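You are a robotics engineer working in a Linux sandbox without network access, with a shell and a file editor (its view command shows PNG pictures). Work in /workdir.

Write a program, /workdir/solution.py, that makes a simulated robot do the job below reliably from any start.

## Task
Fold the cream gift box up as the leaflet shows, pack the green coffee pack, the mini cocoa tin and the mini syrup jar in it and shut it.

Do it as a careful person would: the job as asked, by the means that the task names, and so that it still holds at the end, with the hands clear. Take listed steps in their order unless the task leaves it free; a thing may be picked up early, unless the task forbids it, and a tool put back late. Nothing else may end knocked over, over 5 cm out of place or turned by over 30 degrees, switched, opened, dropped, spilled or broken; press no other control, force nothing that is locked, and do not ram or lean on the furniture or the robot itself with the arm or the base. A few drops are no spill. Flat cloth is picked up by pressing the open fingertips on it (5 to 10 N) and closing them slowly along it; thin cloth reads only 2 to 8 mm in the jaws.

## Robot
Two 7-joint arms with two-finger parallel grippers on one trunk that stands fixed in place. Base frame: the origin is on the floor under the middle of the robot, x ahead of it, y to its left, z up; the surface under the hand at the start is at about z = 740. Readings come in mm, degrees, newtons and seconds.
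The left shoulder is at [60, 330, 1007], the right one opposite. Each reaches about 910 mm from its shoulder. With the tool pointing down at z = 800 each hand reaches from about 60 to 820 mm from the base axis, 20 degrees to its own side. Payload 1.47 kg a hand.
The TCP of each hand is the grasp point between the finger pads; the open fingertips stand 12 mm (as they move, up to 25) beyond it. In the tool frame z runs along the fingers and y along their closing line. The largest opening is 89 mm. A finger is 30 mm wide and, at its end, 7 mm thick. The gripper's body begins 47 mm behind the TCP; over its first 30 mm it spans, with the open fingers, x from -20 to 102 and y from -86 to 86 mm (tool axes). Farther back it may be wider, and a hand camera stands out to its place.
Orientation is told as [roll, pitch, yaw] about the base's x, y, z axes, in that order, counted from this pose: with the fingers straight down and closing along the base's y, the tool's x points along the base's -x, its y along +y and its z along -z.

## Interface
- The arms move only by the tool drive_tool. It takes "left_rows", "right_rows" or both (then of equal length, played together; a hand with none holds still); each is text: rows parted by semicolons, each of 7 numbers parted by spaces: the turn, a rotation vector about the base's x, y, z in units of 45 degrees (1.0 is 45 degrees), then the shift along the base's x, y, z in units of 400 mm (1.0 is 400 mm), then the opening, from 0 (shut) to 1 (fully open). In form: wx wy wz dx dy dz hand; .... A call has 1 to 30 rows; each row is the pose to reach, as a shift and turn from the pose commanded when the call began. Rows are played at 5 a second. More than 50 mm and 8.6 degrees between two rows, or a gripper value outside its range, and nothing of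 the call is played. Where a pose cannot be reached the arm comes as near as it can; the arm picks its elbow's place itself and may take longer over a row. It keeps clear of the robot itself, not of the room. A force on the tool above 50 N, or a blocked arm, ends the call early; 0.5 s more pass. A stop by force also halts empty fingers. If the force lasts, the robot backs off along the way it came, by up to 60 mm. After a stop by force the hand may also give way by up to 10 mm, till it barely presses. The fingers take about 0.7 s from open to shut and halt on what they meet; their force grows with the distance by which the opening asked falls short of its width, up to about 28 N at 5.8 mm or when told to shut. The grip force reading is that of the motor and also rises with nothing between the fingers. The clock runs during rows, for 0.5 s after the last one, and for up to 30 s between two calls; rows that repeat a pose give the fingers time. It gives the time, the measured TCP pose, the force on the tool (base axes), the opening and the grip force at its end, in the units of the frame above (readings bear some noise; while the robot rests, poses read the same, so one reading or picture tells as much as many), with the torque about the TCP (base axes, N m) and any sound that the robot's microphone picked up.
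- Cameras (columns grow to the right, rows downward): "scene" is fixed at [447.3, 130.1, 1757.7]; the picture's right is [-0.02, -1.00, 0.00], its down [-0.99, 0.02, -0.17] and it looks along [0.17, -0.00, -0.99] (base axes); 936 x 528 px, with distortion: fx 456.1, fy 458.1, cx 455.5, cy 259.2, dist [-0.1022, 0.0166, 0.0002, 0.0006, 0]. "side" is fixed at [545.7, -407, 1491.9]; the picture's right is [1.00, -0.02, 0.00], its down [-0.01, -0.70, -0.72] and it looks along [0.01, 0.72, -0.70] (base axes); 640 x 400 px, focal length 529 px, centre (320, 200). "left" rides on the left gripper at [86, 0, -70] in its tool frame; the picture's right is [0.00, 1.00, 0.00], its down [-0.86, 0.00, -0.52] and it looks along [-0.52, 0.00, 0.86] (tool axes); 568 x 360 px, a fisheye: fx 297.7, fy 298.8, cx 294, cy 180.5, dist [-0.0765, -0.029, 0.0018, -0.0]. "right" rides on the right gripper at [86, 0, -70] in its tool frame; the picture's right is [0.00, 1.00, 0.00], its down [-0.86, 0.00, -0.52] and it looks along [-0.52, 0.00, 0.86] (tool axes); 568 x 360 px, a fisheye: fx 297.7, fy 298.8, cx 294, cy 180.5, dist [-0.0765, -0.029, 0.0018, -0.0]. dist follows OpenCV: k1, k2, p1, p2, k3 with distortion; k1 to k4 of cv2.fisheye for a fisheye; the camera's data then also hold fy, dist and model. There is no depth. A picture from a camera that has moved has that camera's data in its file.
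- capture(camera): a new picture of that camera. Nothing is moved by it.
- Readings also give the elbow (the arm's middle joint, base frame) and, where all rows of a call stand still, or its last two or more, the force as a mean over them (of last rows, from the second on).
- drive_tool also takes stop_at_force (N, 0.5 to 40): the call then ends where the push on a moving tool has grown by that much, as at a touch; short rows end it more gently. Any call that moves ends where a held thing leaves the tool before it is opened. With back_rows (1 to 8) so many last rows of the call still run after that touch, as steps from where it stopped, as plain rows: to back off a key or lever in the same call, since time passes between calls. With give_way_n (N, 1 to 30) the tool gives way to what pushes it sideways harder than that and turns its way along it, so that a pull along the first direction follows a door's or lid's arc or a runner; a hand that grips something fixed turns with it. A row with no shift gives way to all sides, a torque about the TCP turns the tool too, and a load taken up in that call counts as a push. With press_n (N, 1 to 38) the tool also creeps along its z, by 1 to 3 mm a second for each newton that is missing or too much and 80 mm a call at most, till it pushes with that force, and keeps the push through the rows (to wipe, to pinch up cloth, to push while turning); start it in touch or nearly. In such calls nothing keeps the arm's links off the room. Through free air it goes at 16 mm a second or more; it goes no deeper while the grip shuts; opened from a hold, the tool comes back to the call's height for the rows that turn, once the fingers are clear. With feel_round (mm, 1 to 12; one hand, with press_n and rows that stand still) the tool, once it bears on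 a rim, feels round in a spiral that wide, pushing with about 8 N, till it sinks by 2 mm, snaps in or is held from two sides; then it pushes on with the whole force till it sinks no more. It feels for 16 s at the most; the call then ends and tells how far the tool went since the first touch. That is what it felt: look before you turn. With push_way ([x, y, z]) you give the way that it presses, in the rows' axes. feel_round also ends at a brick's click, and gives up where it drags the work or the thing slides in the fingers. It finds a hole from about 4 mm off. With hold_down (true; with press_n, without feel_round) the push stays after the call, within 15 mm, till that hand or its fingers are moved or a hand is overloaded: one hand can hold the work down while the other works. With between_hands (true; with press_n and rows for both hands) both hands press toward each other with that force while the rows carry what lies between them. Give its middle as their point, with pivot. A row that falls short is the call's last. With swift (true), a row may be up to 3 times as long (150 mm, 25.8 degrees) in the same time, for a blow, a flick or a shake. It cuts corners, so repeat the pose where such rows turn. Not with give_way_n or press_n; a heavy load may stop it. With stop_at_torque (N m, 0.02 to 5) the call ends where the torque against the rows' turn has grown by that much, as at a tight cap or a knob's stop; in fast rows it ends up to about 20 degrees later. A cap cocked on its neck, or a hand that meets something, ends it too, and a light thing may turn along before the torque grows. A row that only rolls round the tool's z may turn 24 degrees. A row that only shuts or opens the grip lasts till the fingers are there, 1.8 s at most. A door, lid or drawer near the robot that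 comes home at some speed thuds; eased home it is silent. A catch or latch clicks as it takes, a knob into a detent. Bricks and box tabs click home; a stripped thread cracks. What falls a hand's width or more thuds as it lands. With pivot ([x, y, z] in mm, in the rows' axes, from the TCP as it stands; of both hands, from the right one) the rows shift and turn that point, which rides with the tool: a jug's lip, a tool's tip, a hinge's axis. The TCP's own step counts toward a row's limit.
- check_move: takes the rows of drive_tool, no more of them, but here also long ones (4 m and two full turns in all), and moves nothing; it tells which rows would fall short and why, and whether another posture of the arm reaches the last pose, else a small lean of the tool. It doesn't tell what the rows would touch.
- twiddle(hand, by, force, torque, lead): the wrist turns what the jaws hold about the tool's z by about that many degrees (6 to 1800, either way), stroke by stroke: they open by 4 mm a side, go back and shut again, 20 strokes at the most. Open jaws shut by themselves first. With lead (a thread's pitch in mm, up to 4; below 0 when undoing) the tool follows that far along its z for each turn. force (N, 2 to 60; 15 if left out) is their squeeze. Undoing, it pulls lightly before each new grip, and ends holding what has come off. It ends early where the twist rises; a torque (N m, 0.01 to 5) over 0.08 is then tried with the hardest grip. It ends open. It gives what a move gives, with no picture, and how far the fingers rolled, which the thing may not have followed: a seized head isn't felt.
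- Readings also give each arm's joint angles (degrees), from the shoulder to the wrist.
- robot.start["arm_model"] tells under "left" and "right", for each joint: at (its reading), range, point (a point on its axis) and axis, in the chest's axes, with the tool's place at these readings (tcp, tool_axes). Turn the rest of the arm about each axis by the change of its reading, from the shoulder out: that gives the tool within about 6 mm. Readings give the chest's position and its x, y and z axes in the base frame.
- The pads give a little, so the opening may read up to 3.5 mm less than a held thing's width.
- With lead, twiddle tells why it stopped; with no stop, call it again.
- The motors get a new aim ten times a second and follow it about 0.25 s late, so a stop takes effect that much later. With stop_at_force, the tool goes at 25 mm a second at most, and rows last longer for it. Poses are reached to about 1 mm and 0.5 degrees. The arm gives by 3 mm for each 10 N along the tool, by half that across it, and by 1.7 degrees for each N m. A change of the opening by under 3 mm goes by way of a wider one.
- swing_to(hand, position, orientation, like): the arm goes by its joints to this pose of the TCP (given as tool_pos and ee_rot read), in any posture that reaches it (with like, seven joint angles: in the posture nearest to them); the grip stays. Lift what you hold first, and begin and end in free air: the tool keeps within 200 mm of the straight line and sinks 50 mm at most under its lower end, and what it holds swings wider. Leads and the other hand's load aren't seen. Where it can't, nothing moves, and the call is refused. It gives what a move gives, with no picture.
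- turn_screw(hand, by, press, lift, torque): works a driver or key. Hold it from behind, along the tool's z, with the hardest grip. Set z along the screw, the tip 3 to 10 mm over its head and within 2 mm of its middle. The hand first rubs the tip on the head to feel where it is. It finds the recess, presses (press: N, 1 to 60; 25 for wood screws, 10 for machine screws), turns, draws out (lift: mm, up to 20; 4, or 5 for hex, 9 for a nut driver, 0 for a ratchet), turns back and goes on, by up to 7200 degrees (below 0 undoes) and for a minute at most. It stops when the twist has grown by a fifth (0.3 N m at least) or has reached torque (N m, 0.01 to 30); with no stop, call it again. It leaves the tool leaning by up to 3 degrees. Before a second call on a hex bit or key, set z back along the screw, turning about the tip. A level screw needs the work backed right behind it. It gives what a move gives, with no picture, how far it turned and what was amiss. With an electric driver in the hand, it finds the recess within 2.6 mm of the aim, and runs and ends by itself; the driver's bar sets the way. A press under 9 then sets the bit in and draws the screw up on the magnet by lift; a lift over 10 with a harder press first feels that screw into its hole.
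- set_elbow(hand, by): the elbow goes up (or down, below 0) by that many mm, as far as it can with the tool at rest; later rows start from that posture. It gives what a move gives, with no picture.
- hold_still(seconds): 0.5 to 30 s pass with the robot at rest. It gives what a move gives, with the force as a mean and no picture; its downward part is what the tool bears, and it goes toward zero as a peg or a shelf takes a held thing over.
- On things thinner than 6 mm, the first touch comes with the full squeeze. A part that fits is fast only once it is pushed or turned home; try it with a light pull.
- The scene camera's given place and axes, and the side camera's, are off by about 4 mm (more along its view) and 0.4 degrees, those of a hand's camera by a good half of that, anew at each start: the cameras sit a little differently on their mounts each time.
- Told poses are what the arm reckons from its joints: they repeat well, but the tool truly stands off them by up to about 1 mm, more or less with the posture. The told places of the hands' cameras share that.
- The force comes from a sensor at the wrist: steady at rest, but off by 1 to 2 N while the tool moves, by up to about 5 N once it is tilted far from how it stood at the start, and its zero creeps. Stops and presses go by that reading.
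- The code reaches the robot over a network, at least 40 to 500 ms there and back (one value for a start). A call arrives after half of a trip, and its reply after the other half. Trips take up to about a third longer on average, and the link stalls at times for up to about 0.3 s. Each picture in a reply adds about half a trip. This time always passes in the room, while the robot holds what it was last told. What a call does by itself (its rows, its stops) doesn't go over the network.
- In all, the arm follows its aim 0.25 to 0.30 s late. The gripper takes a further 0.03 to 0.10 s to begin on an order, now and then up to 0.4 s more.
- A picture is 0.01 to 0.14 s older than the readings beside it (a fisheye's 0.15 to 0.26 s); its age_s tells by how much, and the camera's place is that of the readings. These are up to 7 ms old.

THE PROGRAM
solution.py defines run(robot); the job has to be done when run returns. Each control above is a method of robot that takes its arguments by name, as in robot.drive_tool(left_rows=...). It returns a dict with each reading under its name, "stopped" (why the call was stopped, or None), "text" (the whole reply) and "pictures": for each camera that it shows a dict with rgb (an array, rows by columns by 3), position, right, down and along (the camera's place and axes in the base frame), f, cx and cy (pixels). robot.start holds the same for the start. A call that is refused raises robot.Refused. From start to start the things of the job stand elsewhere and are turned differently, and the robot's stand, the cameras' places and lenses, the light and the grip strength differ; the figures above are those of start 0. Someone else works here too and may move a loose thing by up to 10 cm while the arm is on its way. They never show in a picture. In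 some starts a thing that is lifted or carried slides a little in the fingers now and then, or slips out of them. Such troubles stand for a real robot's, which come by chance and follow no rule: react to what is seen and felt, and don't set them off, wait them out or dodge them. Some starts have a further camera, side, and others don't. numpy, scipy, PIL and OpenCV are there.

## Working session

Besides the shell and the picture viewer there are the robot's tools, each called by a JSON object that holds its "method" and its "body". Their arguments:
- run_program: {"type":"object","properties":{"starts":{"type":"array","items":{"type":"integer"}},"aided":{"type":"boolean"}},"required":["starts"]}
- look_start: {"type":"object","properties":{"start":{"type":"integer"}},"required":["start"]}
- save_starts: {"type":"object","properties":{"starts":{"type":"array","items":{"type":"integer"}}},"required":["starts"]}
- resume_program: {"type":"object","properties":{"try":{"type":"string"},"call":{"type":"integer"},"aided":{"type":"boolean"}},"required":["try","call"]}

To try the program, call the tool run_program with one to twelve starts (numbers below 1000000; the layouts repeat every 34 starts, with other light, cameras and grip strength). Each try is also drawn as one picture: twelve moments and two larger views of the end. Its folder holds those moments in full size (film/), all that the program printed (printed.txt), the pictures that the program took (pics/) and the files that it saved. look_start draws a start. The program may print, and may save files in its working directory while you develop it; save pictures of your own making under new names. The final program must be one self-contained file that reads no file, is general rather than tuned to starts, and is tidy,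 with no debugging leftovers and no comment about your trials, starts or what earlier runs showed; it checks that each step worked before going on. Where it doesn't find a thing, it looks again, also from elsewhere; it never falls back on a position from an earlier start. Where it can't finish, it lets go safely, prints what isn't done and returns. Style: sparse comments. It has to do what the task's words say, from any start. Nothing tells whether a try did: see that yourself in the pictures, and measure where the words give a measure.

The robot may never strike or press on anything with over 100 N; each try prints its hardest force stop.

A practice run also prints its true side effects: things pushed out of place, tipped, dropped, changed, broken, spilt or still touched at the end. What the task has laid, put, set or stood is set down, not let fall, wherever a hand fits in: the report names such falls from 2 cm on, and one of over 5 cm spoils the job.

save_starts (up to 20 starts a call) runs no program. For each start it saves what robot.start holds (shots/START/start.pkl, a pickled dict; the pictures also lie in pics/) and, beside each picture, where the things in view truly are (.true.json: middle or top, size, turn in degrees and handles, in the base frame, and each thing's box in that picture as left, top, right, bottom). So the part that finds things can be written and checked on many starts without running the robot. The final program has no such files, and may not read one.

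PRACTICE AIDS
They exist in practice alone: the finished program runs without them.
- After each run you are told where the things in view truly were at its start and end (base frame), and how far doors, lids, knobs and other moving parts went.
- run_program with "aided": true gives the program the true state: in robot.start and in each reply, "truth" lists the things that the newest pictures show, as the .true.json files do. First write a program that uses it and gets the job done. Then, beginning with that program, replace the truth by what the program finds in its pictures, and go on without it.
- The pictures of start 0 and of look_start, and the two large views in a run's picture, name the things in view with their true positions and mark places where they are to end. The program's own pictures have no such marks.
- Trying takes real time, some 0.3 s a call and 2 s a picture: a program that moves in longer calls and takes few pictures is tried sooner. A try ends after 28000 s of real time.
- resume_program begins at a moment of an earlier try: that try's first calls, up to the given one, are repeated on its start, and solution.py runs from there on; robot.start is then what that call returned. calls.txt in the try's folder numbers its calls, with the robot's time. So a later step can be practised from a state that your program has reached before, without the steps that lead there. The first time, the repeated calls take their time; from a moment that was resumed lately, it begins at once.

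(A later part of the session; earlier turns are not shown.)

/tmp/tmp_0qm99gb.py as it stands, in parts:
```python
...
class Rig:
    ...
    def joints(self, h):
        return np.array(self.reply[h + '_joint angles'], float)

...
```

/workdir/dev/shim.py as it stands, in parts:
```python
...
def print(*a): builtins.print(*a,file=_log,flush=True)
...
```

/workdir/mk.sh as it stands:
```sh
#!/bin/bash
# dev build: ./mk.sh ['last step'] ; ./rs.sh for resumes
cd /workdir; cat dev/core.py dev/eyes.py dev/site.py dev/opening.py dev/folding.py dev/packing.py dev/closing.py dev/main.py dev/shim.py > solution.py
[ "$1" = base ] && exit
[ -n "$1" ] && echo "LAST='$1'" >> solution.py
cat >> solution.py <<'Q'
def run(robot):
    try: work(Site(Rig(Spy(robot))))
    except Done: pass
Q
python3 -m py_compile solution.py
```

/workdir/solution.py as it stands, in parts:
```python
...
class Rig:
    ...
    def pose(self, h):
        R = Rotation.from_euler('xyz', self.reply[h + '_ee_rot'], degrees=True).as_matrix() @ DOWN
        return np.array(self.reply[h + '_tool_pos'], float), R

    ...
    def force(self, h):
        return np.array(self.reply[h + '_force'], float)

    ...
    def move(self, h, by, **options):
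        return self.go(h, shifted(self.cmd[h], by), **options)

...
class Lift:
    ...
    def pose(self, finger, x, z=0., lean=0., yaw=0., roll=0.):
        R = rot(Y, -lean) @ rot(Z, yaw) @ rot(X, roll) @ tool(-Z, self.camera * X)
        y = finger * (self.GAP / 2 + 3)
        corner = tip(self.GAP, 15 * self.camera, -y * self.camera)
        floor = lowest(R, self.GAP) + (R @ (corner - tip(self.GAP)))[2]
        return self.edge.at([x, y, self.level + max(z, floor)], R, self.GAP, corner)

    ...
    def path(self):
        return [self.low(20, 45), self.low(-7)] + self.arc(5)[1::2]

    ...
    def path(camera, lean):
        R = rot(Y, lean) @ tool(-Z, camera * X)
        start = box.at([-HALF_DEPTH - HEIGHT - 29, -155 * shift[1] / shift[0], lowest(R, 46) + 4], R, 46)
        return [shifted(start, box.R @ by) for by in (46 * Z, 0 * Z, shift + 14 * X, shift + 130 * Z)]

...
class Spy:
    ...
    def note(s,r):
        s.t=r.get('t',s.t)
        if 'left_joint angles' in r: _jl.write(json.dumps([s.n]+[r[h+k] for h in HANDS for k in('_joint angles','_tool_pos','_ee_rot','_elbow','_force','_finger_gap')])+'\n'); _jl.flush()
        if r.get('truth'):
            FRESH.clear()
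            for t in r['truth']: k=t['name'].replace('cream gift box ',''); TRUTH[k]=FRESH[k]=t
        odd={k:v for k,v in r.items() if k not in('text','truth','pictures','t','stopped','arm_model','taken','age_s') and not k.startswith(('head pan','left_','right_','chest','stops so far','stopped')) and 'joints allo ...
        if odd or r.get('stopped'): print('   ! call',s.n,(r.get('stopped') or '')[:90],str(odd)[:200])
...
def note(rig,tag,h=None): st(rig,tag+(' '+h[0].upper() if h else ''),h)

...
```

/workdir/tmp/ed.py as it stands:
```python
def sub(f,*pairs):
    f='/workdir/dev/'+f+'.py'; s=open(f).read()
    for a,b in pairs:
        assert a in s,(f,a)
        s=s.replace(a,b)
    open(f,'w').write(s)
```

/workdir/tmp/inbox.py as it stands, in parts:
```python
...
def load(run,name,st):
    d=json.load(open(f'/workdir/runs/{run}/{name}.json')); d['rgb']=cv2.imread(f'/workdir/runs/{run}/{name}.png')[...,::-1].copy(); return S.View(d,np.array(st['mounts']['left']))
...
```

```bash
cd /workdir; head -30 runs/086_start218/log.txt | cut -c1-200; python3 - <<'E'
import json,numpy as np
np.set_printoptions(precision=1,suppress=True,linewidth=200)
for l in open('/workdir/runs/086_start218/joints.txt'):
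    r=json.loads(l)
    if 14<=r[0]<=29: print(r[0],np.array(r[7]),np.array(r[8]),np.array(r[9]),np.array(r[11]))
E
sed -n 25,45p dev/folding.py; ls runs | tail -22
```

```text
== find the box c0 t0  box[550, 213, 741] -33 t0
plan 0 least 56 swing R c0 t0 F[0. 0. 0.] gap88.9/0.0  box[550, 213, 741] -33 t0
   swing right [  6. -42. -12. 142.  -8.  79.  88.] [  4. -42. -10. 142.  -7.  79.  87.] 7.5
spot coffee pack [689.8 420.6] 114 0.92 c4 t9  box[550, 213, 741] -33 t0
spot cocoa tin [499.  413.6] -2 1.00 c4 t9  box[550, 213, 741] -33 t0
spot syrup jar [506.5 494.6] 52 0.66 c4 t9  box[550, 213, 741] -33 t0
plan 0 least 39 swing L c4 t9 F[ 0.1 -0.2  0.3] gap88.9/0.2  box[550, 213, 741] -33 t0
   swing left [ -16.    2.   33.  109.   -1.   69. -162.] [ -12.    2.   30.  109.   -2.   69. -161.] 18.8
plan 0 least 39 L c8 t20 F[-0.1 -0.1  0.2] gap88.9/0.0  box[550, 213, 741] -33 t0
survey [97.4 95.9 97.4] [ 1.7  2.5  4.1 -0.2 -0.2  0. ] [ 1.3 -1.2 -0.4 -0.  -0.   0.1] c10 t25  box[550, 213, 741] -33 t0
spot coffee pack [682.1 416.8] 113 0.94 c10 t25  box[550, 213, 741] -33 t0
spot cocoa tin [493.2 410.1] -0 1.00 c10 t25  box[550, 213, 741] -33 t0
spot syrup jar [500.3 491.4] -0 0.67 c10 t25  box[550, 213, 741] -33 t0
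spot coffee pack [683.5 417.6] 117 0.85 c10 t25  box[550, 213, 741] -33 t0
spot cocoa tin [493.6 410. ] -8 0.97 c10 t25  box[550, 213, 741] -33 t0
spot syrup jar [500.3 491.2] -67 0.77 c10 t25  box[550, 213, 741] -33 t0
spot coffee pack [682.6 417.6] 113 0.86 c10 t25  box[550, 213, 741] -33 t0
spot cocoa tin [496.2 409.2] -20 0.98 c10 t25  box[550, 213, 741] -33 t0
spot syrup jar [503.  490.6] 33 0.86 c10 t25  box[550, 213, 741] -33 t0
== raise the front wall c10 t25  box[550, 213, 741] -33 t0
plan 0 least 30 swing L c10 t25 F[-0.3  0.   0.2] gap88.9/0.1  box[550, 213, 741] -33 t0
   swing left [ -6.  -4.  10. 130.   2.  55. 146.] [ -9.  -4.  13. 130.   2.  55. 145.] 33.4
plan 0 least 52 R c13 t35 F[ 0.1 -0.1  0.2] gap40.0/0.1  box[550, 213, 741] -33 t0
locate [550.8 211.3] -33.3 share 0.63/0.62 c16 t39  box[550, 213, 741] -33 t0
   ! call 28 stopped in row 1 (right hand): the arm was blocked; the commanded pose is now the measured {}
resync 40.7 R c28 t52 F[-0.7 -1.2  2.6] gap0.0/15.3  box[551, 214, 741] -33 t0
Trouble in the step "raise the front wall": a move was stopped: stopped in row 1 (right hand): the arm was blocked; the commanded pose is now the measured one
plan 0 least 86 swing L c30 t56 F[ 0.  -0.4  0.3] gap25.6/0.1  box[551, 214, 742] -33 t0
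   swing left [  9. -42.  -2. 143.  -2.  79. -82.] [ 10. -42.  -3. 143.  -2.  79. -81.] 62.2
plan 0 least 66 R c33 t63 F[ 0.3 -0.4  0.1] gap0.0/16.9  box[551, 214, 742] -33 t0
14 [ 37.5  35.2  10.8 108.8  18.    2.3 149.8] [526.6 158.  824. ] [ -0.2 -35.   56.9] [ 0.4 -0.3  0.4]
17 [ 40.1  46.6   9.   98.   17.8   1.4 149.8] [547.  186.8 774.5] [ -0.3 -35.   56.9] [ 0.5 -0.1  0.3]
18 [ 40.1  46.8   9.1  98.1  17.8   1.2 149.8] [546.1 186.6 773.1] [ -0.2 -35.   56.9] [ 0.  -0.1  0.1]
19 [ 40.   47.    9.1  98.   17.8   1.  149.7] [546.4 186.7 771.7] [ -0.2 -35.   56.9] [ 0.  -0.3  1.4]
20 [ 40.   47.1   9.2  98.   17.8   0.9 149.6] [546.6 186.8 771.5] [ -0.3 -35.1  56.9] [-0.9 -1.2  4.4]
21 [ 39.8  47.2   9.4  98.1  17.9   0.5 149.4] [546.5 186.8 771.3] [ -0.4 -35.3  57. ] [-2.8 -3.  10.4]
22 [ 39.7  47.2   9.7  98.4  18.   -0.4 149.1] [546.4 186.7 771.2] [ -0.6 -35.8  57.1] [-1.8 -2.8 13.6]
23 [ 39.5  47.3  10.   98.6  18.1  -0.9 148.9] [546.3 186.7 771.1] [ -0.6 -36.   57.1] [-3.3 -4.2 19.4]
24 [ 38.9  47.4  10.7  99.   18.2  -2.  148.4] [546.1 186.5 771. ] [ -0.8 -36.6  57.2] [-2.  -2.5 22.9]
25 [ 38.3  47.5  11.4  99.1  18.2  -2.5 148.1] [546.1 186.3 770.9] [ -0.5 -37.   57. ] [-3.5 -3.8 29.1]
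26 [ 37.8  47.6  12.1  99.6  18.3  -3.6 147.7] [545.9 186.  771. ] [ -0.7 -37.5  57. ] [-1.4 -1.7 31.9]
27 [ 37.6  47.7  12.4  99.7  18.3  -4.1 147.5] [545.8 186.  770.9] [ -0.8 -37.8  57.1] [-1.4 -1.3 34.8]
28 [ 37.7  47.5  12.5 100.   19.   -4.4 146.8] [545.8 185.8 771.3] [ -0.9 -38.   57.1] [-0.7 -1.2  2.6]
29 [ 37.7  47.6  12.5  99.9  19.   -4.5 146.8] [546.  186.2 771.2] [ -0.9 -38.1  57.2] [0.4 0.  2.6]
    grip = hold_front(site, 'right')
    rig, box = site.rig, site.box

    def push(angle, r, below=0):
        return box.at([HALF_DEPTH + r * cos(angle), 40, r * sin(angle) - below], rot(X, -35) @ tool(-Z, X), 0, tip(0, -15))

    def pushes(*steps):
        return [push(*step) for step in steps]

    pin = pin_path(box, 73, 50, rot(Y, 22) @ rot(X, -28) @ tool(-Z, X))
    rig.perform('left', ('left', pin, 25, lambda: rig.press('left', 30)),
                ('right', [tipped(box, grip, a) for a in (*range(10, 91, 10), 80, 70, 60, 50, 40)], 18, lambda: note(rig, 'tipped', 'right')),
                ('left', [pin[-1], shifted(pin[-1], 6 * Z)], 8),
                ('left', [backed(pin[-1], 65), push(50, 240)], 40),
                ('right', [tipped(box, grip, a) for a in (30, 20, 10, 0)], 18),
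                ('left', pushes((38, 220), (35, 208, 20), *[(a, 196, 22) for a in (40, 50, 60, 70)]), 20),
                ('right', [leaned(box, grip, 70)], 20),
                ('left', pushes((80, 196, 22), (90, 196, 30)), 20),
                ('right', [leaned(box, grip, 45)], 20),
                ('left', pushes((98, 150), (105, 115), (115, 110)), 20),
                ('left', pushes((125, 110), (135, 110), (143, 110), (148, 110)), 8, lambda: note(rig, 'pushed', 'left')),
083_start207
083_start209
083_start210
083_start314
084_start1
084_start201
084_start202
084_start205
084_start314
085_start212
085_start213
085_start214
085_start215
085_start216
085_start217
085_start218
085_start219
085_start220
085_start221
085_start222
085_start223
086_start218
```

View /workdir/runs/085_start220/film.png

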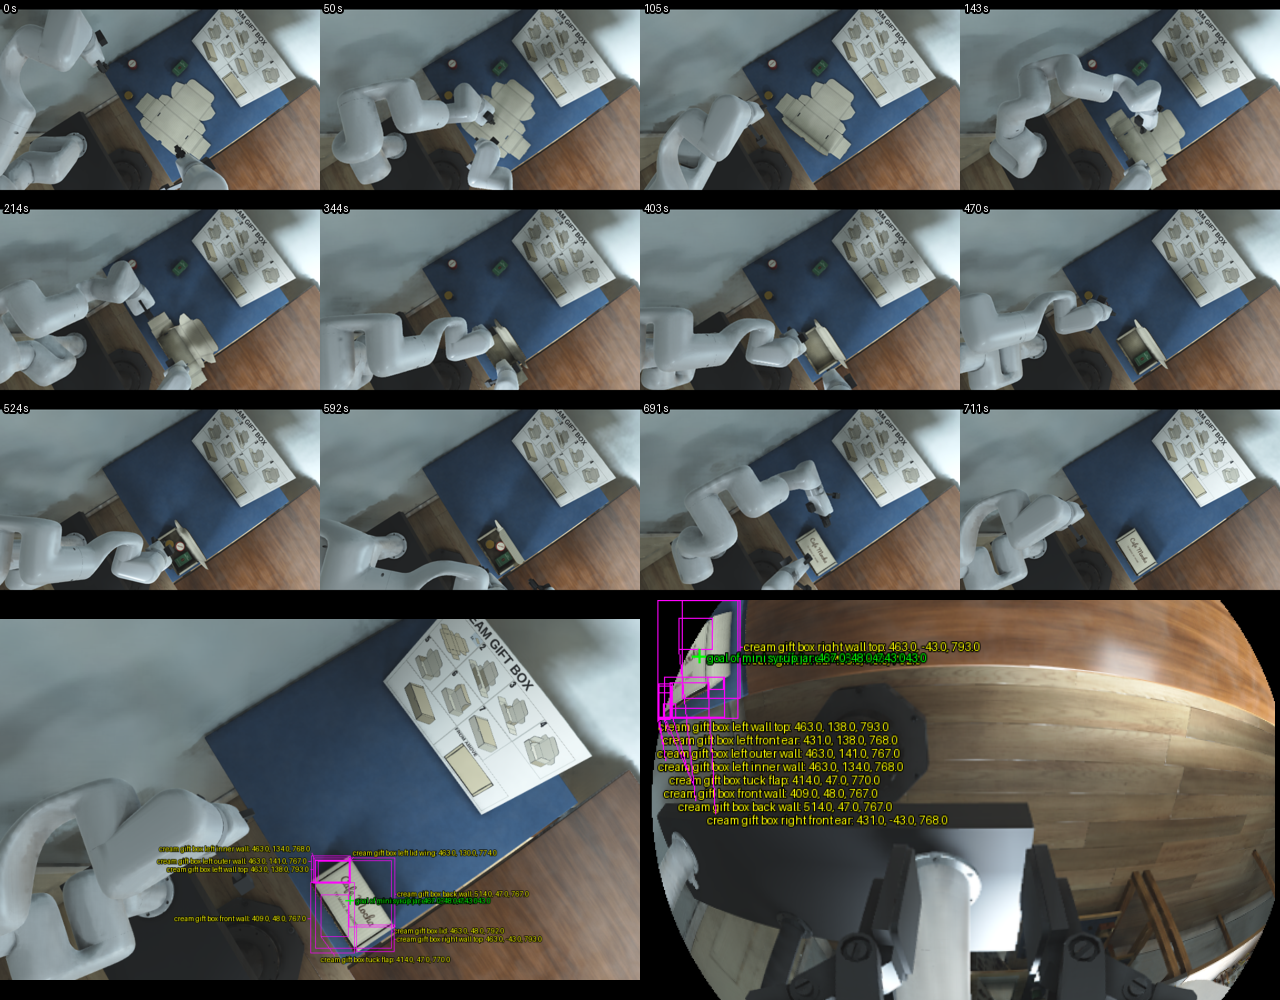

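View /workdir/runs/085_start221/film.png

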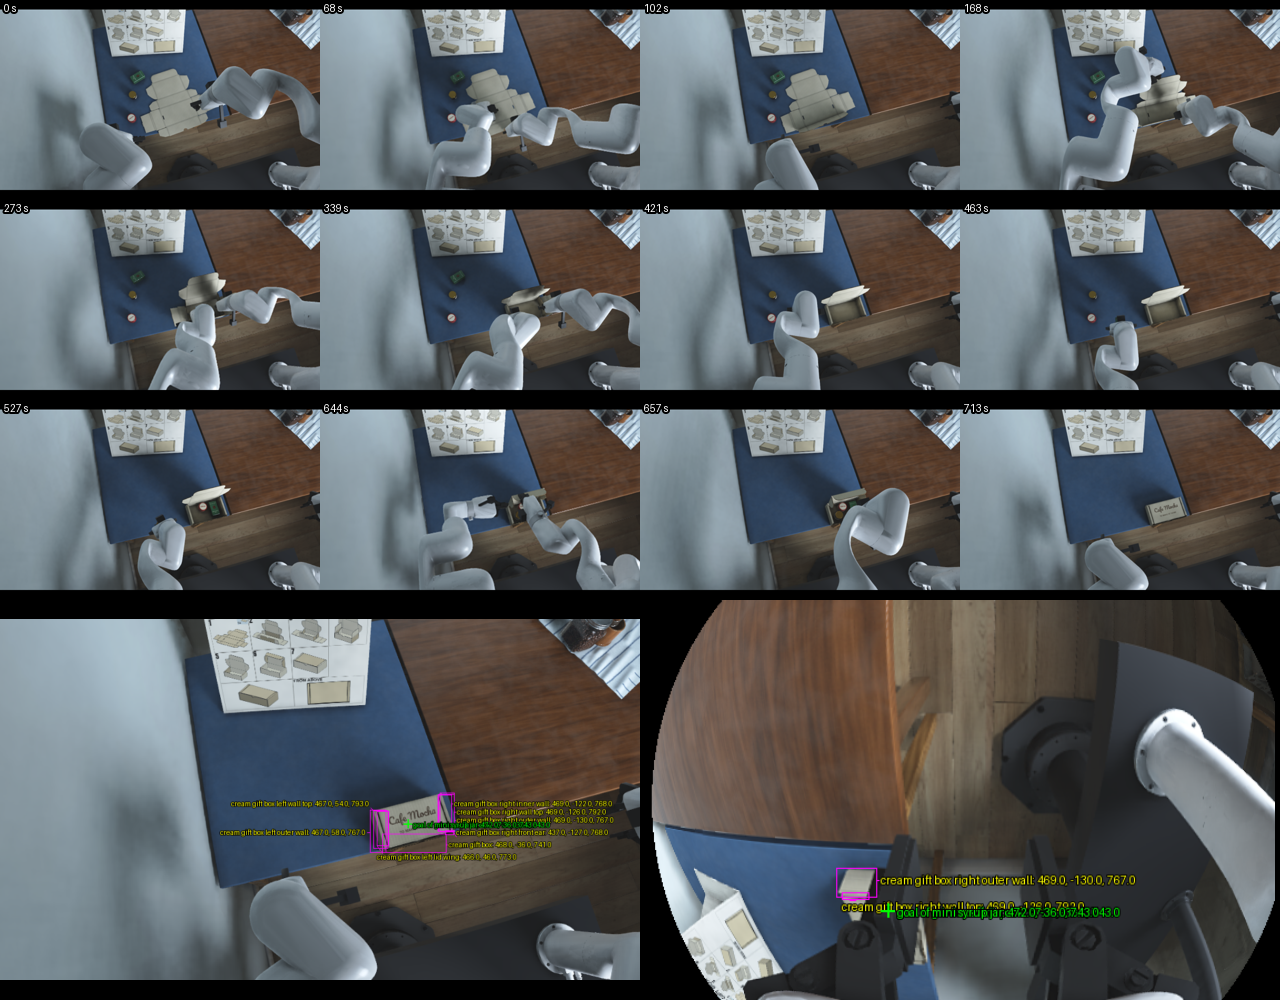

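```bash
cd /workdir; python3 - <<'E'
import sys; sys.path.insert(0,'tmp')
from ed import sub
sub('core',('''        """Gives way, or pushes on, until the hand bears down with this force and has no sideways load."""
        for _ in range(9):
            f = self.force(h) - rest
            if abs(f[2] - force) < 3.5 and np.hypot(*f[:2]) < 2.5:
                break
            self.move(h, np.clip([f[0] / 2.2, f[1] / 2.2, (f[2] - force) / 2.6], -5, 5), step=2.5)
''','''        """Gives way, or pushes on, until the hand bears down with this force and has no sideways load."""
        for _ in range(9):
            f = self.force(h) - rest
            step = np.clip([f[0] / 2.2, f[1] / 2.2, (f[2] - force) / 2.6], -5, 5)
            # A stretched arm is soft, and counts as blocked once it lags far behind its aim.
            lag = np.linalg.norm(self.cmd[h][0] + step - self.pose(h)[0])
            if abs(f[2] - force) < 3.5 and np.hypot(*f[:2]) < 2.5 or lag > 32:
                break
            self.move(h, step, step=2.5)
        note(self, 'bears lag %.0f' % np.linalg.norm(self.cmd[h][0] - self.pose(h)[0]), h)
'''))
E
./mk.sh 'raise the front wall'; grep -n "note(self, 'bears" solution.py
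```

```text
328:        note(self, 'bears lag %.0f' % np.linalg.norm(self.cmd[h][0] - self.pose(h)[0]), h)
```

{"method": "run_program", "body": {"starts": [218,201,202,205,314,20], "aided": true}}

```text
start 218: the program ran to its end; ended at 89 s after 51 calls; force stops 0; side effects: none; picture: runs/087_start218/film.png
truly, at the start (base frame, mm): cream gift box middle [550.0, 213.0, 741.0], turned -123.0 degrees; green coffee pack middle [682.0, 420.0, 756.0], turned -156.0 degrees; cream gift box inside top [554.0, 211.0, 743.0], turned -123.0 degrees; mini cocoa tin middle [493.0, 412.0, 758.0], turned -156.0 degrees; mini syrup jar middle [499.0, 493.0, 760.0], turned 125.0 degrees; cream gift box right inner wall middle [454.0, 66.0, 741.0], turned to 0.0 degrees (shut 90.0, open 0.0); cream gift box right wall top middle [470.0, 90.0, 741.0], turned to -0.0 degrees (shut 90.0, open 0.0); cream gift box right outer wall middle [485.0, 114.0, 741.0], turned to -0.0 degrees (shut 90.0, open 0.0); cream gift box right back ear middle [553.0, 78.0, 741.0], turned to 0.0 degrees (shut 90.0, open 0.0); cream gift box right front ear middle [426.0, 161.0, 741.0], turned to -0.0 degrees (shut 90.0, open 0.0); cream gift box right lid wing middle [624.0, 46.0, 741.0], turned to 0.0 degrees (shut 90.0, open 0.0); cream gift box back wall middle [615.0, 171.0, 741.0], turned to -0.0 degrees (shut 90.0, open 0.0); cream gift box front wall middle [486.0, 255.0, 741.0], turned to 0.0 degrees (shut 90.0, open 0.0); cream gift box lid middle [678.0, 130.0, 741.0], turned to -0.0 degrees (shut 90.0, open 0.0); cream gift box left front ear middle [548.0, 349.0, 741.0], turned to -0.0 degrees (shut 90.0, open 0.0); cream gift box tuck flap middle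 [738.0, 91.0, 741.0], turned to -0.0 degrees (shut 90.0, open 0.0)
truly, at the end (base frame, mm): cream gift box middle [552.0, 212.0, 742.0], turned -124.0 degrees; green coffee pack middle [682.0, 420.0, 756.0], turned -156.0 degrees; cream gift box inside top [555.0, 210.0, 743.0], turned -124.0 degrees; mini cocoa tin middle [493.0, 412.0, 758.0], turned -156.0 degrees; mini syrup jar middle [499.0, 493.0, 760.0], turned 125.0 degrees; cream gift box front wall middle [498.0, 249.0, 763.0], turned to 56.8 degrees (shut 90.0, open 0.0); cream gift box right front ear middle [435.0, 157.0, 762.0], turned to 0.0 degrees (shut 90.0, open 0.0); cream gift box left front ear middle [562.0, 341.0, 762.0], turned to 0.0 degrees (shut 90.0, open 0.0); cream gift box right outer wall middle [485.0, 114.0, 742.0], turned to 0.1 degrees (shut 90.0, open 0.0); cream gift box right wall top middle [468.0, 91.0, 742.0], turned to -0.0 degrees (shut 90.0, open 0.0); cream gift box right inner wall middle [452.0, 67.0, 742.0], turned to -0.0 degrees (shut 90.0, open 0.0); cream gift box left outer wall middle [619.0, 310.0, 742.0], turned to 0.4 degrees (shut 90.0, open 0.0); cream gift box left wall top middle [636.0, 334.0, 742.0], turned to -0.0 degrees (shut 90.0, open 0.0); cream gift box right back ear middle [551.0, 77.0, 742.0], turned to 0.0 degrees (shut 90.0, open 0.0); cream gift box back wall middle [616.0, 169.0, 742.0], turned to 0.0 degrees (shut 90.0, open 0.0); cream gift box left inner wall middle [651.0, 357.0, 742.0], turned to -0.0 degrees (shut 90.0, open 0.0)
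truly, parts that move: cream gift box right inner wall turns from 90 (shut) to 0 (open) degrees: 0 at the start, 0 to 0 on the way, -0 at the end; cream gift box right wall top turns from 90 (shut) to 0 (open) degrees: -0 at the start, -0 to -0 on the way, -0 at the end; cream gift box right outer wall turns from 90 (shut) to 0 (open) degrees: -0 at the start, -0 to 0.1 on the way, 0.1 at the end; cream gift box right back ear turns from 90 (shut) to 0 (open) degrees: 0 at the start, 0 to 0 on the way, 0 at the end; cream gift box right front ear turns from 90 (shut) to 0 (open) degrees: -0 at the start, -0 to -0 on the way, 0 at the end; cream gift box right lid wing turns from 90 (shut) to 0 (open) degrees: 0 at the start, 0 to 0 on the way, 0 at the end; cream gift box back wall turns from 90 (shut) to 0 (open) degrees: -0 at the start, -0 to 0.3 on the way, 0 at the end; cream gift box front wall turns from 90 (shut) to 0 (open) degrees: 0 at the start, 0 to 56.9 on the way, 56.8 at the end

start 201: the program ran to its end; ended at 98 s after 53 calls; force stops 0; side effects: none; picture: runs/087_start201/film.png
truly, at the start (base frame, mm): cream gift box middle [402.0, 175.0, 741.0], turned -91.0 degrees; green coffee pack middle [547.0, 383.0, 756.0], turned -176.0 degrees; cream gift box inside top [406.0, 175.0, 743.0], turned -91.0 degrees; mini cocoa tin middle [481.0, 501.0, 758.0], turned 40.0 degrees; mini syrup jar middle [470.0, 404.0, 760.0], turned 119.0 degrees; cream gift box right back ear middle [476.0, 62.0, 741.0], turned to 0.0 degrees (shut 90.0, open 0.0); cream gift box right lid wing middle [554.0, 73.0, 741.0], turned to 0.0 degrees (shut 90.0, open 0.0); cream gift box right outer wall middle [400.0, 56.0, 741.0],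 turned to -0.0 degrees (shut 90.0, open 0.0); cream gift box right wall top middle [400.0, 28.0, 741.0], turned to -0.0 degrees (shut 90.0, open 0.0); cream gift box right inner wall middle [400.0, 0.0, 741.0], turned to 0.0 degrees (shut 90.0, open 0.0); cream gift box back wall middle [479.0, 175.0, 741.0], turned to -0.0 degrees (shut 90.0, open 0.0); cream gift box lid middle [554.0, 174.0, 741.0], turned to -0.0 degrees (shut 90.0, open 0.0); cream gift box left inner wall middle [404.0, 351.0, 741.0], turned to 0.0 degrees (shut 90.0, open 0.0); cream gift box left wall top middle [404.0, 323.0, 741.0], turned to -0.0 degrees (shut 90.0, open 0.0); cream gift box right front ear middle [325.0, 64.0, 741.0], turned to -0.0 degrees (shut 90.0, open 0.0); cream gift box left front ear middle [328.0, 288.0, 741.0], turned to -0.0 degrees (shut 90.0, open 0.0)
truly, at the end (base frame, mm): cream gift box middle [402.0, 175.0, 742.0], turned -90.0 degrees; green coffee pack middle [547.0, 383.0, 756.0], turned -176.0 degrees; cream gift box inside top [406.0, 175.0, 743.0], turned -90.0 degrees; mini cocoa tin middle [481.0, 501.0, 758.0], turned 40.0 degrees; mini syrup jar middle [470.0, 404.0, 760.0], turned 119.0 degrees; cream gift box left front ear middle [338.0, 288.0, 762.0], turned to 0.0 degrees (shut 90.0, open 0.0); cream gift box front wall middle [337.0, 176.0, 763.0], turned to 57.8 degrees (shut 90.0, open 0.0); cream gift box left outer wall middle [402.0, 294.0, 742.0], turned to 0.1 degrees (shut 90.0, open 0.0); cream gift box left wall top middle [402.0, 323.0, 742.0], turned to -0.0 degrees (shut 90.0, open 0.0); cream gift box left inner wall middle [402.0, 351.0, 742.0], turned to -0.0 degrees (shut 90.0, open 0.0); cream gift box left back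 ear middle [478.0, 287.0, 742.0], turned to 0.0 degrees (shut 90.0, open 0.0); cream gift box back wall middle [479.0, 175.0, 742.0], turned to 0.0 degrees (shut 90.0, open 0.0); cream gift box right front ear middle [337.0, 63.0, 762.0], turned to 0.0 degrees (shut 90.0, open 0.0); cream gift box left lid wing middle [556.0, 275.0, 742.0], turned to -0.0 degrees (shut 90.0, open 0.0); cream gift box right outer wall middle [402.0, 56.0, 742.0], turned to 0.0 degrees (shut 90.0, open 0.0); cream gift box lid middle [555.0, 175.0, 742.0], turned to -0.0 degrees (shut 90.0, open 0.0)
truly, parts that move: cream gift box right back ear turns from 90 (shut) to 0 (open) degrees: 0 at the start, 0 to 0 on the way, 0 at the end; cream gift box right lid wing turns from 90 (shut) to 0 (open) degrees: 0 at the start, 0 to 0 on the way, 0 at the end; cream gift box right outer wall turns from 90 (shut) to 0 (open) degrees: -0 at the start, -0 to -0 on the way, 0 at the end; cream gift box right wall top turns from 90 (shut) to 0 (open) degrees: -0 at the start, -0 to -0 on the way, -0 at the end; cream gift box right inner wall turns from 90 (shut) to 0 (open) degrees: 0 at the start, 0 to 0 on the way, -0 at the end; cream gift box back wall turns from 90 (shut) to 0 (open) degrees: -0 at the start, -0 to -0 on the way, 0 at the end; cream gift box lid turns from 90 (shut) to 0 (open) degrees: -0 at the start, -0 to -0 on the way, -0 at the end; cream gift box left inner wall turns from 90 (shut) to 0 (open) degrees: 0 at the start, 0 to 0 on the way, -0 at the end

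start 202: the program ran to its end; ended at 98 s after 56 calls; force stops 0; side effects: none; picture: runs/087_start202/film.png
truly, at the start (base frame, mm): cream gift box middle [581.0, 76.0, 741.0], turned -67.0 degrees; green coffee pack middle [465.0, 355.0, 756.0], turned 172.0 degrees; cream gift box inside top [584.0, 78.0, 743.0], turned -67.0 degrees; mini cocoa tin middle [740.0, 475.0, 758.0], turned 20.0 degrees; mini syrup jar middle [667.0, 381.0, 760.0], turned -17.0 degrees; cream gift box front wall middle [510.0, 47.0, 741.0], turned to 0.0 degrees (shut 90.0, open 0.0); cream gift box right front ear middle [554.0, -56.0, 741.0], turned to -0.0 degrees (shut 90.0, open 0.0); cream gift box right outer wall middle [627.0, -34.0, 741.0], turned to -0.0 degrees (shut 90.0, open 0.0); cream gift box left front ear middle [468.0, 151.0, 741.0], turned to -0.0 degrees (shut 90.0, open 0.0); cream gift box right wall top middle [638.0, -60.0, 741.0], turned to -0.0 degrees (shut 90.0, open 0.0); cream gift box right inner wall middle [649.0, -86.0, 741.0], turned to 0.0 degrees (shut 90.0, open 0.0); cream gift box left outer wall middle [535.0, 186.0, 741.0], turned to -0.0 degrees (shut 90.0, open 0.0); cream gift box back wall middle [652.0, 106.0, 741.0], turned to -0.0 degrees (shut 90.0, open 0.0); cream gift box right back ear middle [694.0, 2.0, 741.0], turned to 0.0 degrees (shut 90.0, open 0.0); cream gift box left wall top middle [524.0, 213.0, 741.0], turned to -0.0 degrees (shut 90.0, open 0.0); cream gift box left inner wall middle [513.0, 238.0, 741.0], turned to 0.0 degrees (shut 90.0, open 0.0)
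truly, at the end (base frame, mm): cream gift box middle [582.0, 77.0, 742.0], turned -66.0 degrees; green coffee pack middle [465.0, 355.0, 756.0], turned 172.0 degrees; cream gift box inside top [585.0, 79.0, 743.0], turned -66.0 degrees; mini cocoa tin middle [740.0, 475.0, 758.0], turned 20.0 degrees; mini syrup jar middle [667.0, 381.0, 760.0], turned -17.0 degrees; cream gift box left front ear middle [478.0, 154.0, 762.0], turned to 0.0 degrees (shut 90.0, open 0.0); cream gift box left inner wall middle [511.0, 238.0, 742.0], turned to -0.0 degrees (shut 90.0, open 0.0); cream gift box left wall top middle [522.0, 213.0, 742.0], turned to -0.0 degrees (shut 90.0, open 0.0); cream gift box left outer wall middle [534.0, 186.0, 742.0], turned to 0.1 degrees (shut 90.0, open 0.0); cream gift box left back ear middle [606.0, 210.0, 742.0], turned to 0.0 degrees (shut 90.0, open 0.0); cream gift box front wall middle [522.0, 51.0, 763.0], turned to 57.8 degrees (shut 90.0, open 0.0)
truly, parts that move: cream gift box front wall turns from 90 (shut) to 0 (open) degrees: 0 at the start, 0 to 57.8 on the way, 57.8 at the end; cream gift box right front ear turns from 90 (shut) to 0 (open) degrees: -0 at the start, -0 to -0 on the way, 0 at the end; cream gift box right outer wall turns from 90 (shut) to 0 (open) degrees: -0 at the start, -0 to 0.3 on the way, 0.2 at the end; cream gift box left front ear turns from 90 (shut) to 0 (open) degrees: -0 at the start, -0 to -0 on the way, 0 at the end; cream gift box right wall top turns from 90 (shut) to 0 (open) degrees: -0 at the start, -0 to -0 on the way, -0 at the end; cream gift box right inner wall turns from 90 (shut) to 0 (open) degrees: 0 at the start, 0 to 0 on the way, -0 at the end; cream gift box left outer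 wall turns from 90 (shut) to 0 (open) degrees: -0 at the start, -0 to 0.1 on the way, 0.1 at the end; cream gift box back wall turns from 90 (shut) to 0 (open) degrees: -0 at the start, -0 to 0.2 on the way, 0.1 at the end

start 205: the program ran to its end; ended at 92 s after 52 calls; force stops 0; side effects: none; picture: runs/087_start205/film.png
truly, at the start (base frame, mm): cream gift box middle [570.0, 143.0, 741.0], turned -116.0 degrees; green coffee pack middle [759.0, 431.0, 756.0], turned 97.0 degrees; cream gift box inside top [574.0, 141.0, 743.0], turned -116.0 degrees; mini cocoa tin middle [601.0, 444.0, 758.0], turned -62.0 degrees; mini syrup jar middle [676.0, 416.0, 760.0], turned 114.0 degrees; cream gift box right front ear middle [454.0, 74.0, 741.0], turned to -0.0 degrees (shut 90.0, open 0.0); cream gift box right inner wall middle [494.0, -16.0, 741.0], turned to 0.0 degrees (shut 90.0, open 0.0); cream gift box right wall top middle [506.0, 10.0, 741.0], turned to -0.0 degrees (shut 90.0, open 0.0); cream gift box right outer wall middle [519.0, 36.0, 741.0], turned to -0.0 degrees (shut 90.0, open 0.0); cream gift box front wall middle [501.0, 176.0, 741.0], turned to 0.0 degrees (shut 90.0, open 0.0); cream gift box left front ear middle [550.0, 277.0, 741.0], turned to -0.0 degrees (shut 90.0, open 0.0); cream gift box right back ear middle [590.0, 9.0, 741.0], turned to 0.0 degrees (shut 90.0, open 0.0); cream gift box back wall middle [640.0, 110.0, 741.0], turned to -0.0 degrees (shut 90.0, open 0.0); cream gift box left inner wall middle [646.0, 302.0, 741.0], turned to 0.0 degrees (shut 90.0, open 0.0); cream gift box left wall top middle [634.0, 276.0, 741.0], turned to -0.0 degrees (shut 90.0, open 0.0); cream gift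 box left outer wall middle [622.0, 250.0, 741.0], turned to -0.0 degrees (shut 90.0, open 0.0)
truly, at the end (base frame, mm): cream gift box middle [572.0, 142.0, 742.0], turned -117.0 degrees; green coffee pack middle [759.0, 431.0, 756.0], turned 97.0 degrees; cream gift box inside top [575.0, 140.0, 743.0], turned -117.0 degrees; mini cocoa tin middle [601.0, 444.0, 758.0], turned -62.0 degrees; mini syrup jar middle [676.0, 416.0, 760.0], turned 114.0 degrees; cream gift box front wall middle [513.0, 171.0, 763.0], turned to 56.9 degrees (shut 90.0, open 0.0); cream gift box left front ear middle [564.0, 271.0, 762.0], turned to 0.0 degrees (shut 90.0, open 0.0); cream gift box right front ear middle [463.0, 71.0, 762.0], turned to 0.0 degrees (shut 90.0, open 0.0); cream gift box left outer wall middle [625.0, 248.0, 742.0], turned to 0.5 degrees (shut 90.0, open 0.0); cream gift box left wall top middle [638.0, 274.0, 742.0], turned to -0.0 degrees (shut 90.0, open 0.0); cream gift box left inner wall middle [651.0, 299.0, 742.0], turned to -0.0 degrees (shut 90.0, open 0.0); cream gift box right outer wall middle [518.0, 36.0, 742.0], turned to 0.0 degrees (shut 90.0, open 0.0); cream gift box right wall top middle [505.0, 10.0, 742.0], turned to -0.0 degrees (shut 90.0, open 0.0)
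truly, parts that move: cream gift box right front ear turns from 90 (shut) to 0 (open) degrees: -0 at the start, -0 to -0 on the way, 0 at the end; cream gift box right inner wall turns from 90 (shut) to 0 (open) degrees: 0 at the start, 0 to 0 on the way, -0 at the end; cream gift box right wall top turns from 90 (shut) to 0 (open) degrees: -0 at the start, -0 to -0 on the way, -0 at the end; cream gift box right outer wall turns from 90 (shut) to 0 (open) degrees: -0 at the start, -0 to -0 on the way, 0 at the end; cream gift box front wall turns from 90 (shut) to 0 (open) degrees: 0 at the start, 0 to 57 on the way, 56.9 at the end; cream gift box left front ear turns from 90 (shut) to 0 (open) degrees: -0 at the start, -0 to -0 on the way, 0 at the end; cream gift box right back ear turns from 90 (shut) to 0 (open) degrees: 0 at the start, 0 to 0 on the way, 0 at the end; cream gift box back wall turns from 90 (shut) to 0 (open) degrees: -0 at the start, -0 to 0.3 on the way, 0 at the end

start 314: the program ran to its end; ended at 120 s after 55 calls; force stops 0; side effects: none; picture: runs/087_start314/film.png
truly, at the start (base frame, mm): cream gift box middle [552.0, 104.0, 741.0], turned -81.0 degrees; green coffee pack middle [606.0, 448.0, 756.0], turned 88.0 degrees; cream gift box inside top [556.0, 105.0, 743.0], turned -81.0 degrees; mini cocoa tin middle [523.0, 353.0, 758.0], turned -46.0 degrees; mini syrup jar middle [669.0, 302.0, 760.0], turned 159.0 degrees; cream gift box right front ear middle [494.0, -18.0, 741.0], turned to -0.0 degrees (shut 90.0, open 0.0); cream gift box front wall middle [476.0, 93.0, 741.0], turned to 0.0 degrees (shut 90.0, open 0.0); cream gift box right outer wall middle [570.0, -14.0, 741.0], turned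 to -0.0 degrees (shut 90.0, open 0.0); cream gift box right wall top middle [574.0, -42.0, 741.0], turned to -0.0 degrees (shut 90.0, open 0.0); cream gift box right inner wall middle [578.0, -70.0, 741.0], turned to 0.0 degrees (shut 90.0, open 0.0); cream gift box left front ear middle [461.0, 204.0, 741.0], turned to -0.0 degrees (shut 90.0, open 0.0); cream gift box left inner wall middle [526.0, 278.0, 741.0], turned to 0.0 degrees (shut 90.0, open 0.0); cream gift box right back ear middle [643.0, 4.0, 741.0], turned to 0.0 degrees (shut 90.0, open 0.0); cream gift box left wall top middle [530.0, 250.0, 741.0], turned to -0.0 degrees (shut 90.0, open 0.0); cream gift box back wall middle [628.0, 115.0, 741.0], turned to -0.0 degrees (shut 90.0, open 0.0); cream gift box left outer wall middle [534.0, 222.0, 741.0], turned to -0.0 degrees (shut 90.0, open 0.0)
truly, at the end (base frame, mm): cream gift box middle [553.0, 104.0, 742.0], turned -81.0 degrees; green coffee pack middle [606.0, 448.0, 756.0], turned 88.0 degrees; cream gift box inside top [557.0, 105.0, 743.0], turned -81.0 degrees; mini cocoa tin middle [523.0, 353.0, 758.0], turned -46.0 degrees; mini syrup jar middle [669.0, 302.0, 760.0], turned 159.0 degrees; cream gift box left front ear middle [471.0, 204.0, 762.0], turned to 0.0 degrees (shut 90.0, open 0.0); cream gift box left inner wall middle [524.0, 278.0, 742.0], turned to -0.0 degrees (shut 90.0, open 0.0); cream gift box left wall top middle [529.0, 250.0, 742.0], turned to -0.0 degrees (shut 90.0, open 0.0); cream gift box left outer wall middle [534.0, 222.0, 742.0], turned to 0.3 degrees (shut 90.0, open 0.0); cream gift box front wall middle [489.0, 94.0, 763.0], turned to 57.0 degrees (shut 90.0, open 0.0); cream gift box left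 back ear middle [609.0, 227.0, 742.0], turned to 0.0 degrees (shut 90.0, open 0.0); cream gift box right front ear middle [508.0, -17.0, 762.0], turned to 0.0 degrees (shut 90.0, open 0.0)
truly, parts that move: cream gift box right front ear turns from 90 (shut) to 0 (open) degrees: -0 at the start, -0 to -0 on the way, 0 at the end; cream gift box front wall turns from 90 (shut) to 0 (open) degrees: 0 at the start, 0 to 57.1 on the way, 57 at the end; cream gift box right outer wall turns from 90 (shut) to 0 (open) degrees: -0 at the start, -0 to 0.1 on the way, 0.1 at the end; cream gift box right wall top turns from 90 (shut) to 0 (open) degrees: -0 at the start, -0 to -0 on the way, -0 at the end; cream gift box right inner wall turns from 90 (shut) to 0 (open) degrees: 0 at the start, 0 to 0 on the way, -0 at the end; cream gift box left front ear turns from 90 (shut) to 0 (open) degrees: -0 at the start, -0 to -0 on the way, 0 at the end; cream gift box left inner wall turns from 90 (shut) to 0 (open) degrees: 0 at the start, 0 to 0 on the way, -0 at the end; cream gift box right back ear turns from 90 (shut) to 0 (open) degrees: 0 at the start, 0 to 0.1 on the way, 0.1 at the end

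start 20: the program ran to its end; ended at 90 s after 51 calls; force stops 0; side effects: none; picture: runs/087_start20/film.png
truly, at the start (base frame, mm): cream gift box middle [489.0, 233.0, 741.0], turned -70.0 degrees; green coffee pack middle [724.0, 505.0, 756.0], turned -91.0 degrees; cream gift box inside top [493.0, 234.0, 743.0], turned -70.0 degrees; mini cocoa tin middle [449.0, 559.0, 758.0], turned -128.0 degrees; mini syrup jar middle [541.0, 556.0, 760.0], turned -9.0 degrees; cream gift box right front ear middle [457.0, 101.0, 741.0], turned to -0.0 degrees (shut 90.0, open 0.0); cream gift box right inner wall middle [550.0, 68.0, 741.0], turned to 0.0 degrees (shut 90.0, open 0.0); cream gift box right wall top middle [540.0, 94.0, 741.0], turned to -0.0 degrees (shut 90.0, open 0.0); cream gift box right outer wall middle [530.0, 121.0, 741.0], turned to -0.0 degrees (shut 90.0, open 0.0); cream gift box right back ear middle [599.0, 153.0, 741.0], turned to 0.0 degrees (shut 90.0, open 0.0); cream gift box front wall middle [417.0, 206.0, 741.0], turned to 0.0 degrees (shut 90.0, open 0.0); cream gift box left inner wall middle [429.0, 398.0, 741.0], turned to 0.0 degrees (shut 90.0, open 0.0); cream gift box left wall top middle [439.0, 372.0, 741.0], turned to -0.0 degrees (shut 90.0, open 0.0); cream gift box left outer wall middle [449.0, 344.0, 741.0], turned to -0.0 degrees (shut 90.0, open 0.0); cream gift box left front ear middle [380.0, 312.0, 741.0], turned to -0.0 degrees (shut 90.0, open 0.0); cream gift box left back ear middle [522.0, 364.0, 741.0], turned to 0.0 degrees (shut 90.0, open 0.0)
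truly, at the end (base frame, mm): cream gift box middle [490.0, 233.0, 741.0], turned -69.0 degrees; green coffee pack middle [724.0, 505.0, 756.0], turned -91.0 degrees; cream gift box inside top [494.0, 235.0, 743.0], turned -69.0 degrees; mini cocoa tin middle [449.0, 559.0, 758.0], turned -128.0 degrees; mini syrup jar middle [541.0, 556.0, 760.0], turned -9.0 degrees; cream gift box left front ear middle [389.0, 314.0, 762.0], turned to 0.0 degrees (shut 90.0, open 0.0); cream gift box front wall middle [429.0, 210.0, 763.0], turned to 56.6 degrees (shut 90.0, open 0.0); cream gift box left outer wall middle [447.0, 344.0, 742.0], turned to 0.0 degrees (shut 90.0, open 0.0); cream gift box left wall top middle [437.0, 371.0, 742.0], turned to -0.0 degrees (shut 90.0, open 0.0); cream gift box left inner wall middle [427.0, 397.0, 742.0], turned to -0.0 degrees (shut 90.0, open 0.0); cream gift box left back ear middle [520.0, 365.0, 742.0], turned to 0.0 degrees (shut 90.0, open 0.0); cream gift box right front ear middle [470.0, 105.0, 762.0], turned to 0.0 degrees (shut 90.0, open 0.0); cream gift box back wall middle [562.0, 261.0, 742.0], turned to 0.0 degrees (shut 90.0, open 0.0); cream gift box right outer wall middle [533.0, 122.0, 742.0], turned to 0.1 degrees (shut 90.0, open 0.0); cream gift box left lid wing middle [597.0, 382.0, 742.0], turned to 0.0 degrees (shut 90.0, open 0.0); cream gift box right wall top middle [543.0, 95.0, 742.0], turned to -0.0 degrees (shut 90.0, open 0.0)
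truly, parts that move: cream gift box right front ear turns from 90 (shut) to 0 (open) degrees: -0 at the start, -0 to -0 on the way, 0 at the end; cream gift box right inner wall turns from 90 (shut) to 0 (open) degrees: 0 at the start, 0 to 0 on the way, -0 at the end; cream gift box right wall top turns from 90 (shut) to 0 (open) degrees: -0 at the start, -0 to -0 on the way, -0 at the end; cream gift box right outer wall turns from 90 (shut) to 0 (open) degrees: -0 at the start, -0 to 0.1 on the way, 0.1 at the end; cream gift box right back ear turns from 90 (shut) to 0 (open) degrees: 0 at the start, 0 to 0 on the way, 0 at the end; cream gift box front wall turns from 90 (shut) to 0 (open) degrees: 0 at the start, 0 to 56.7 on the way, 56.6 at the end; cream gift box left inner wall turns from 90 (shut) to 0 (open) degrees: 0 at the start, 0 to 0 on the way, -0 at the end; cream gift box left wall top turns from 90 (shut) to 0 (open) degrees: -0 at the start, -0 to -0 on the way, -0 at the end
```

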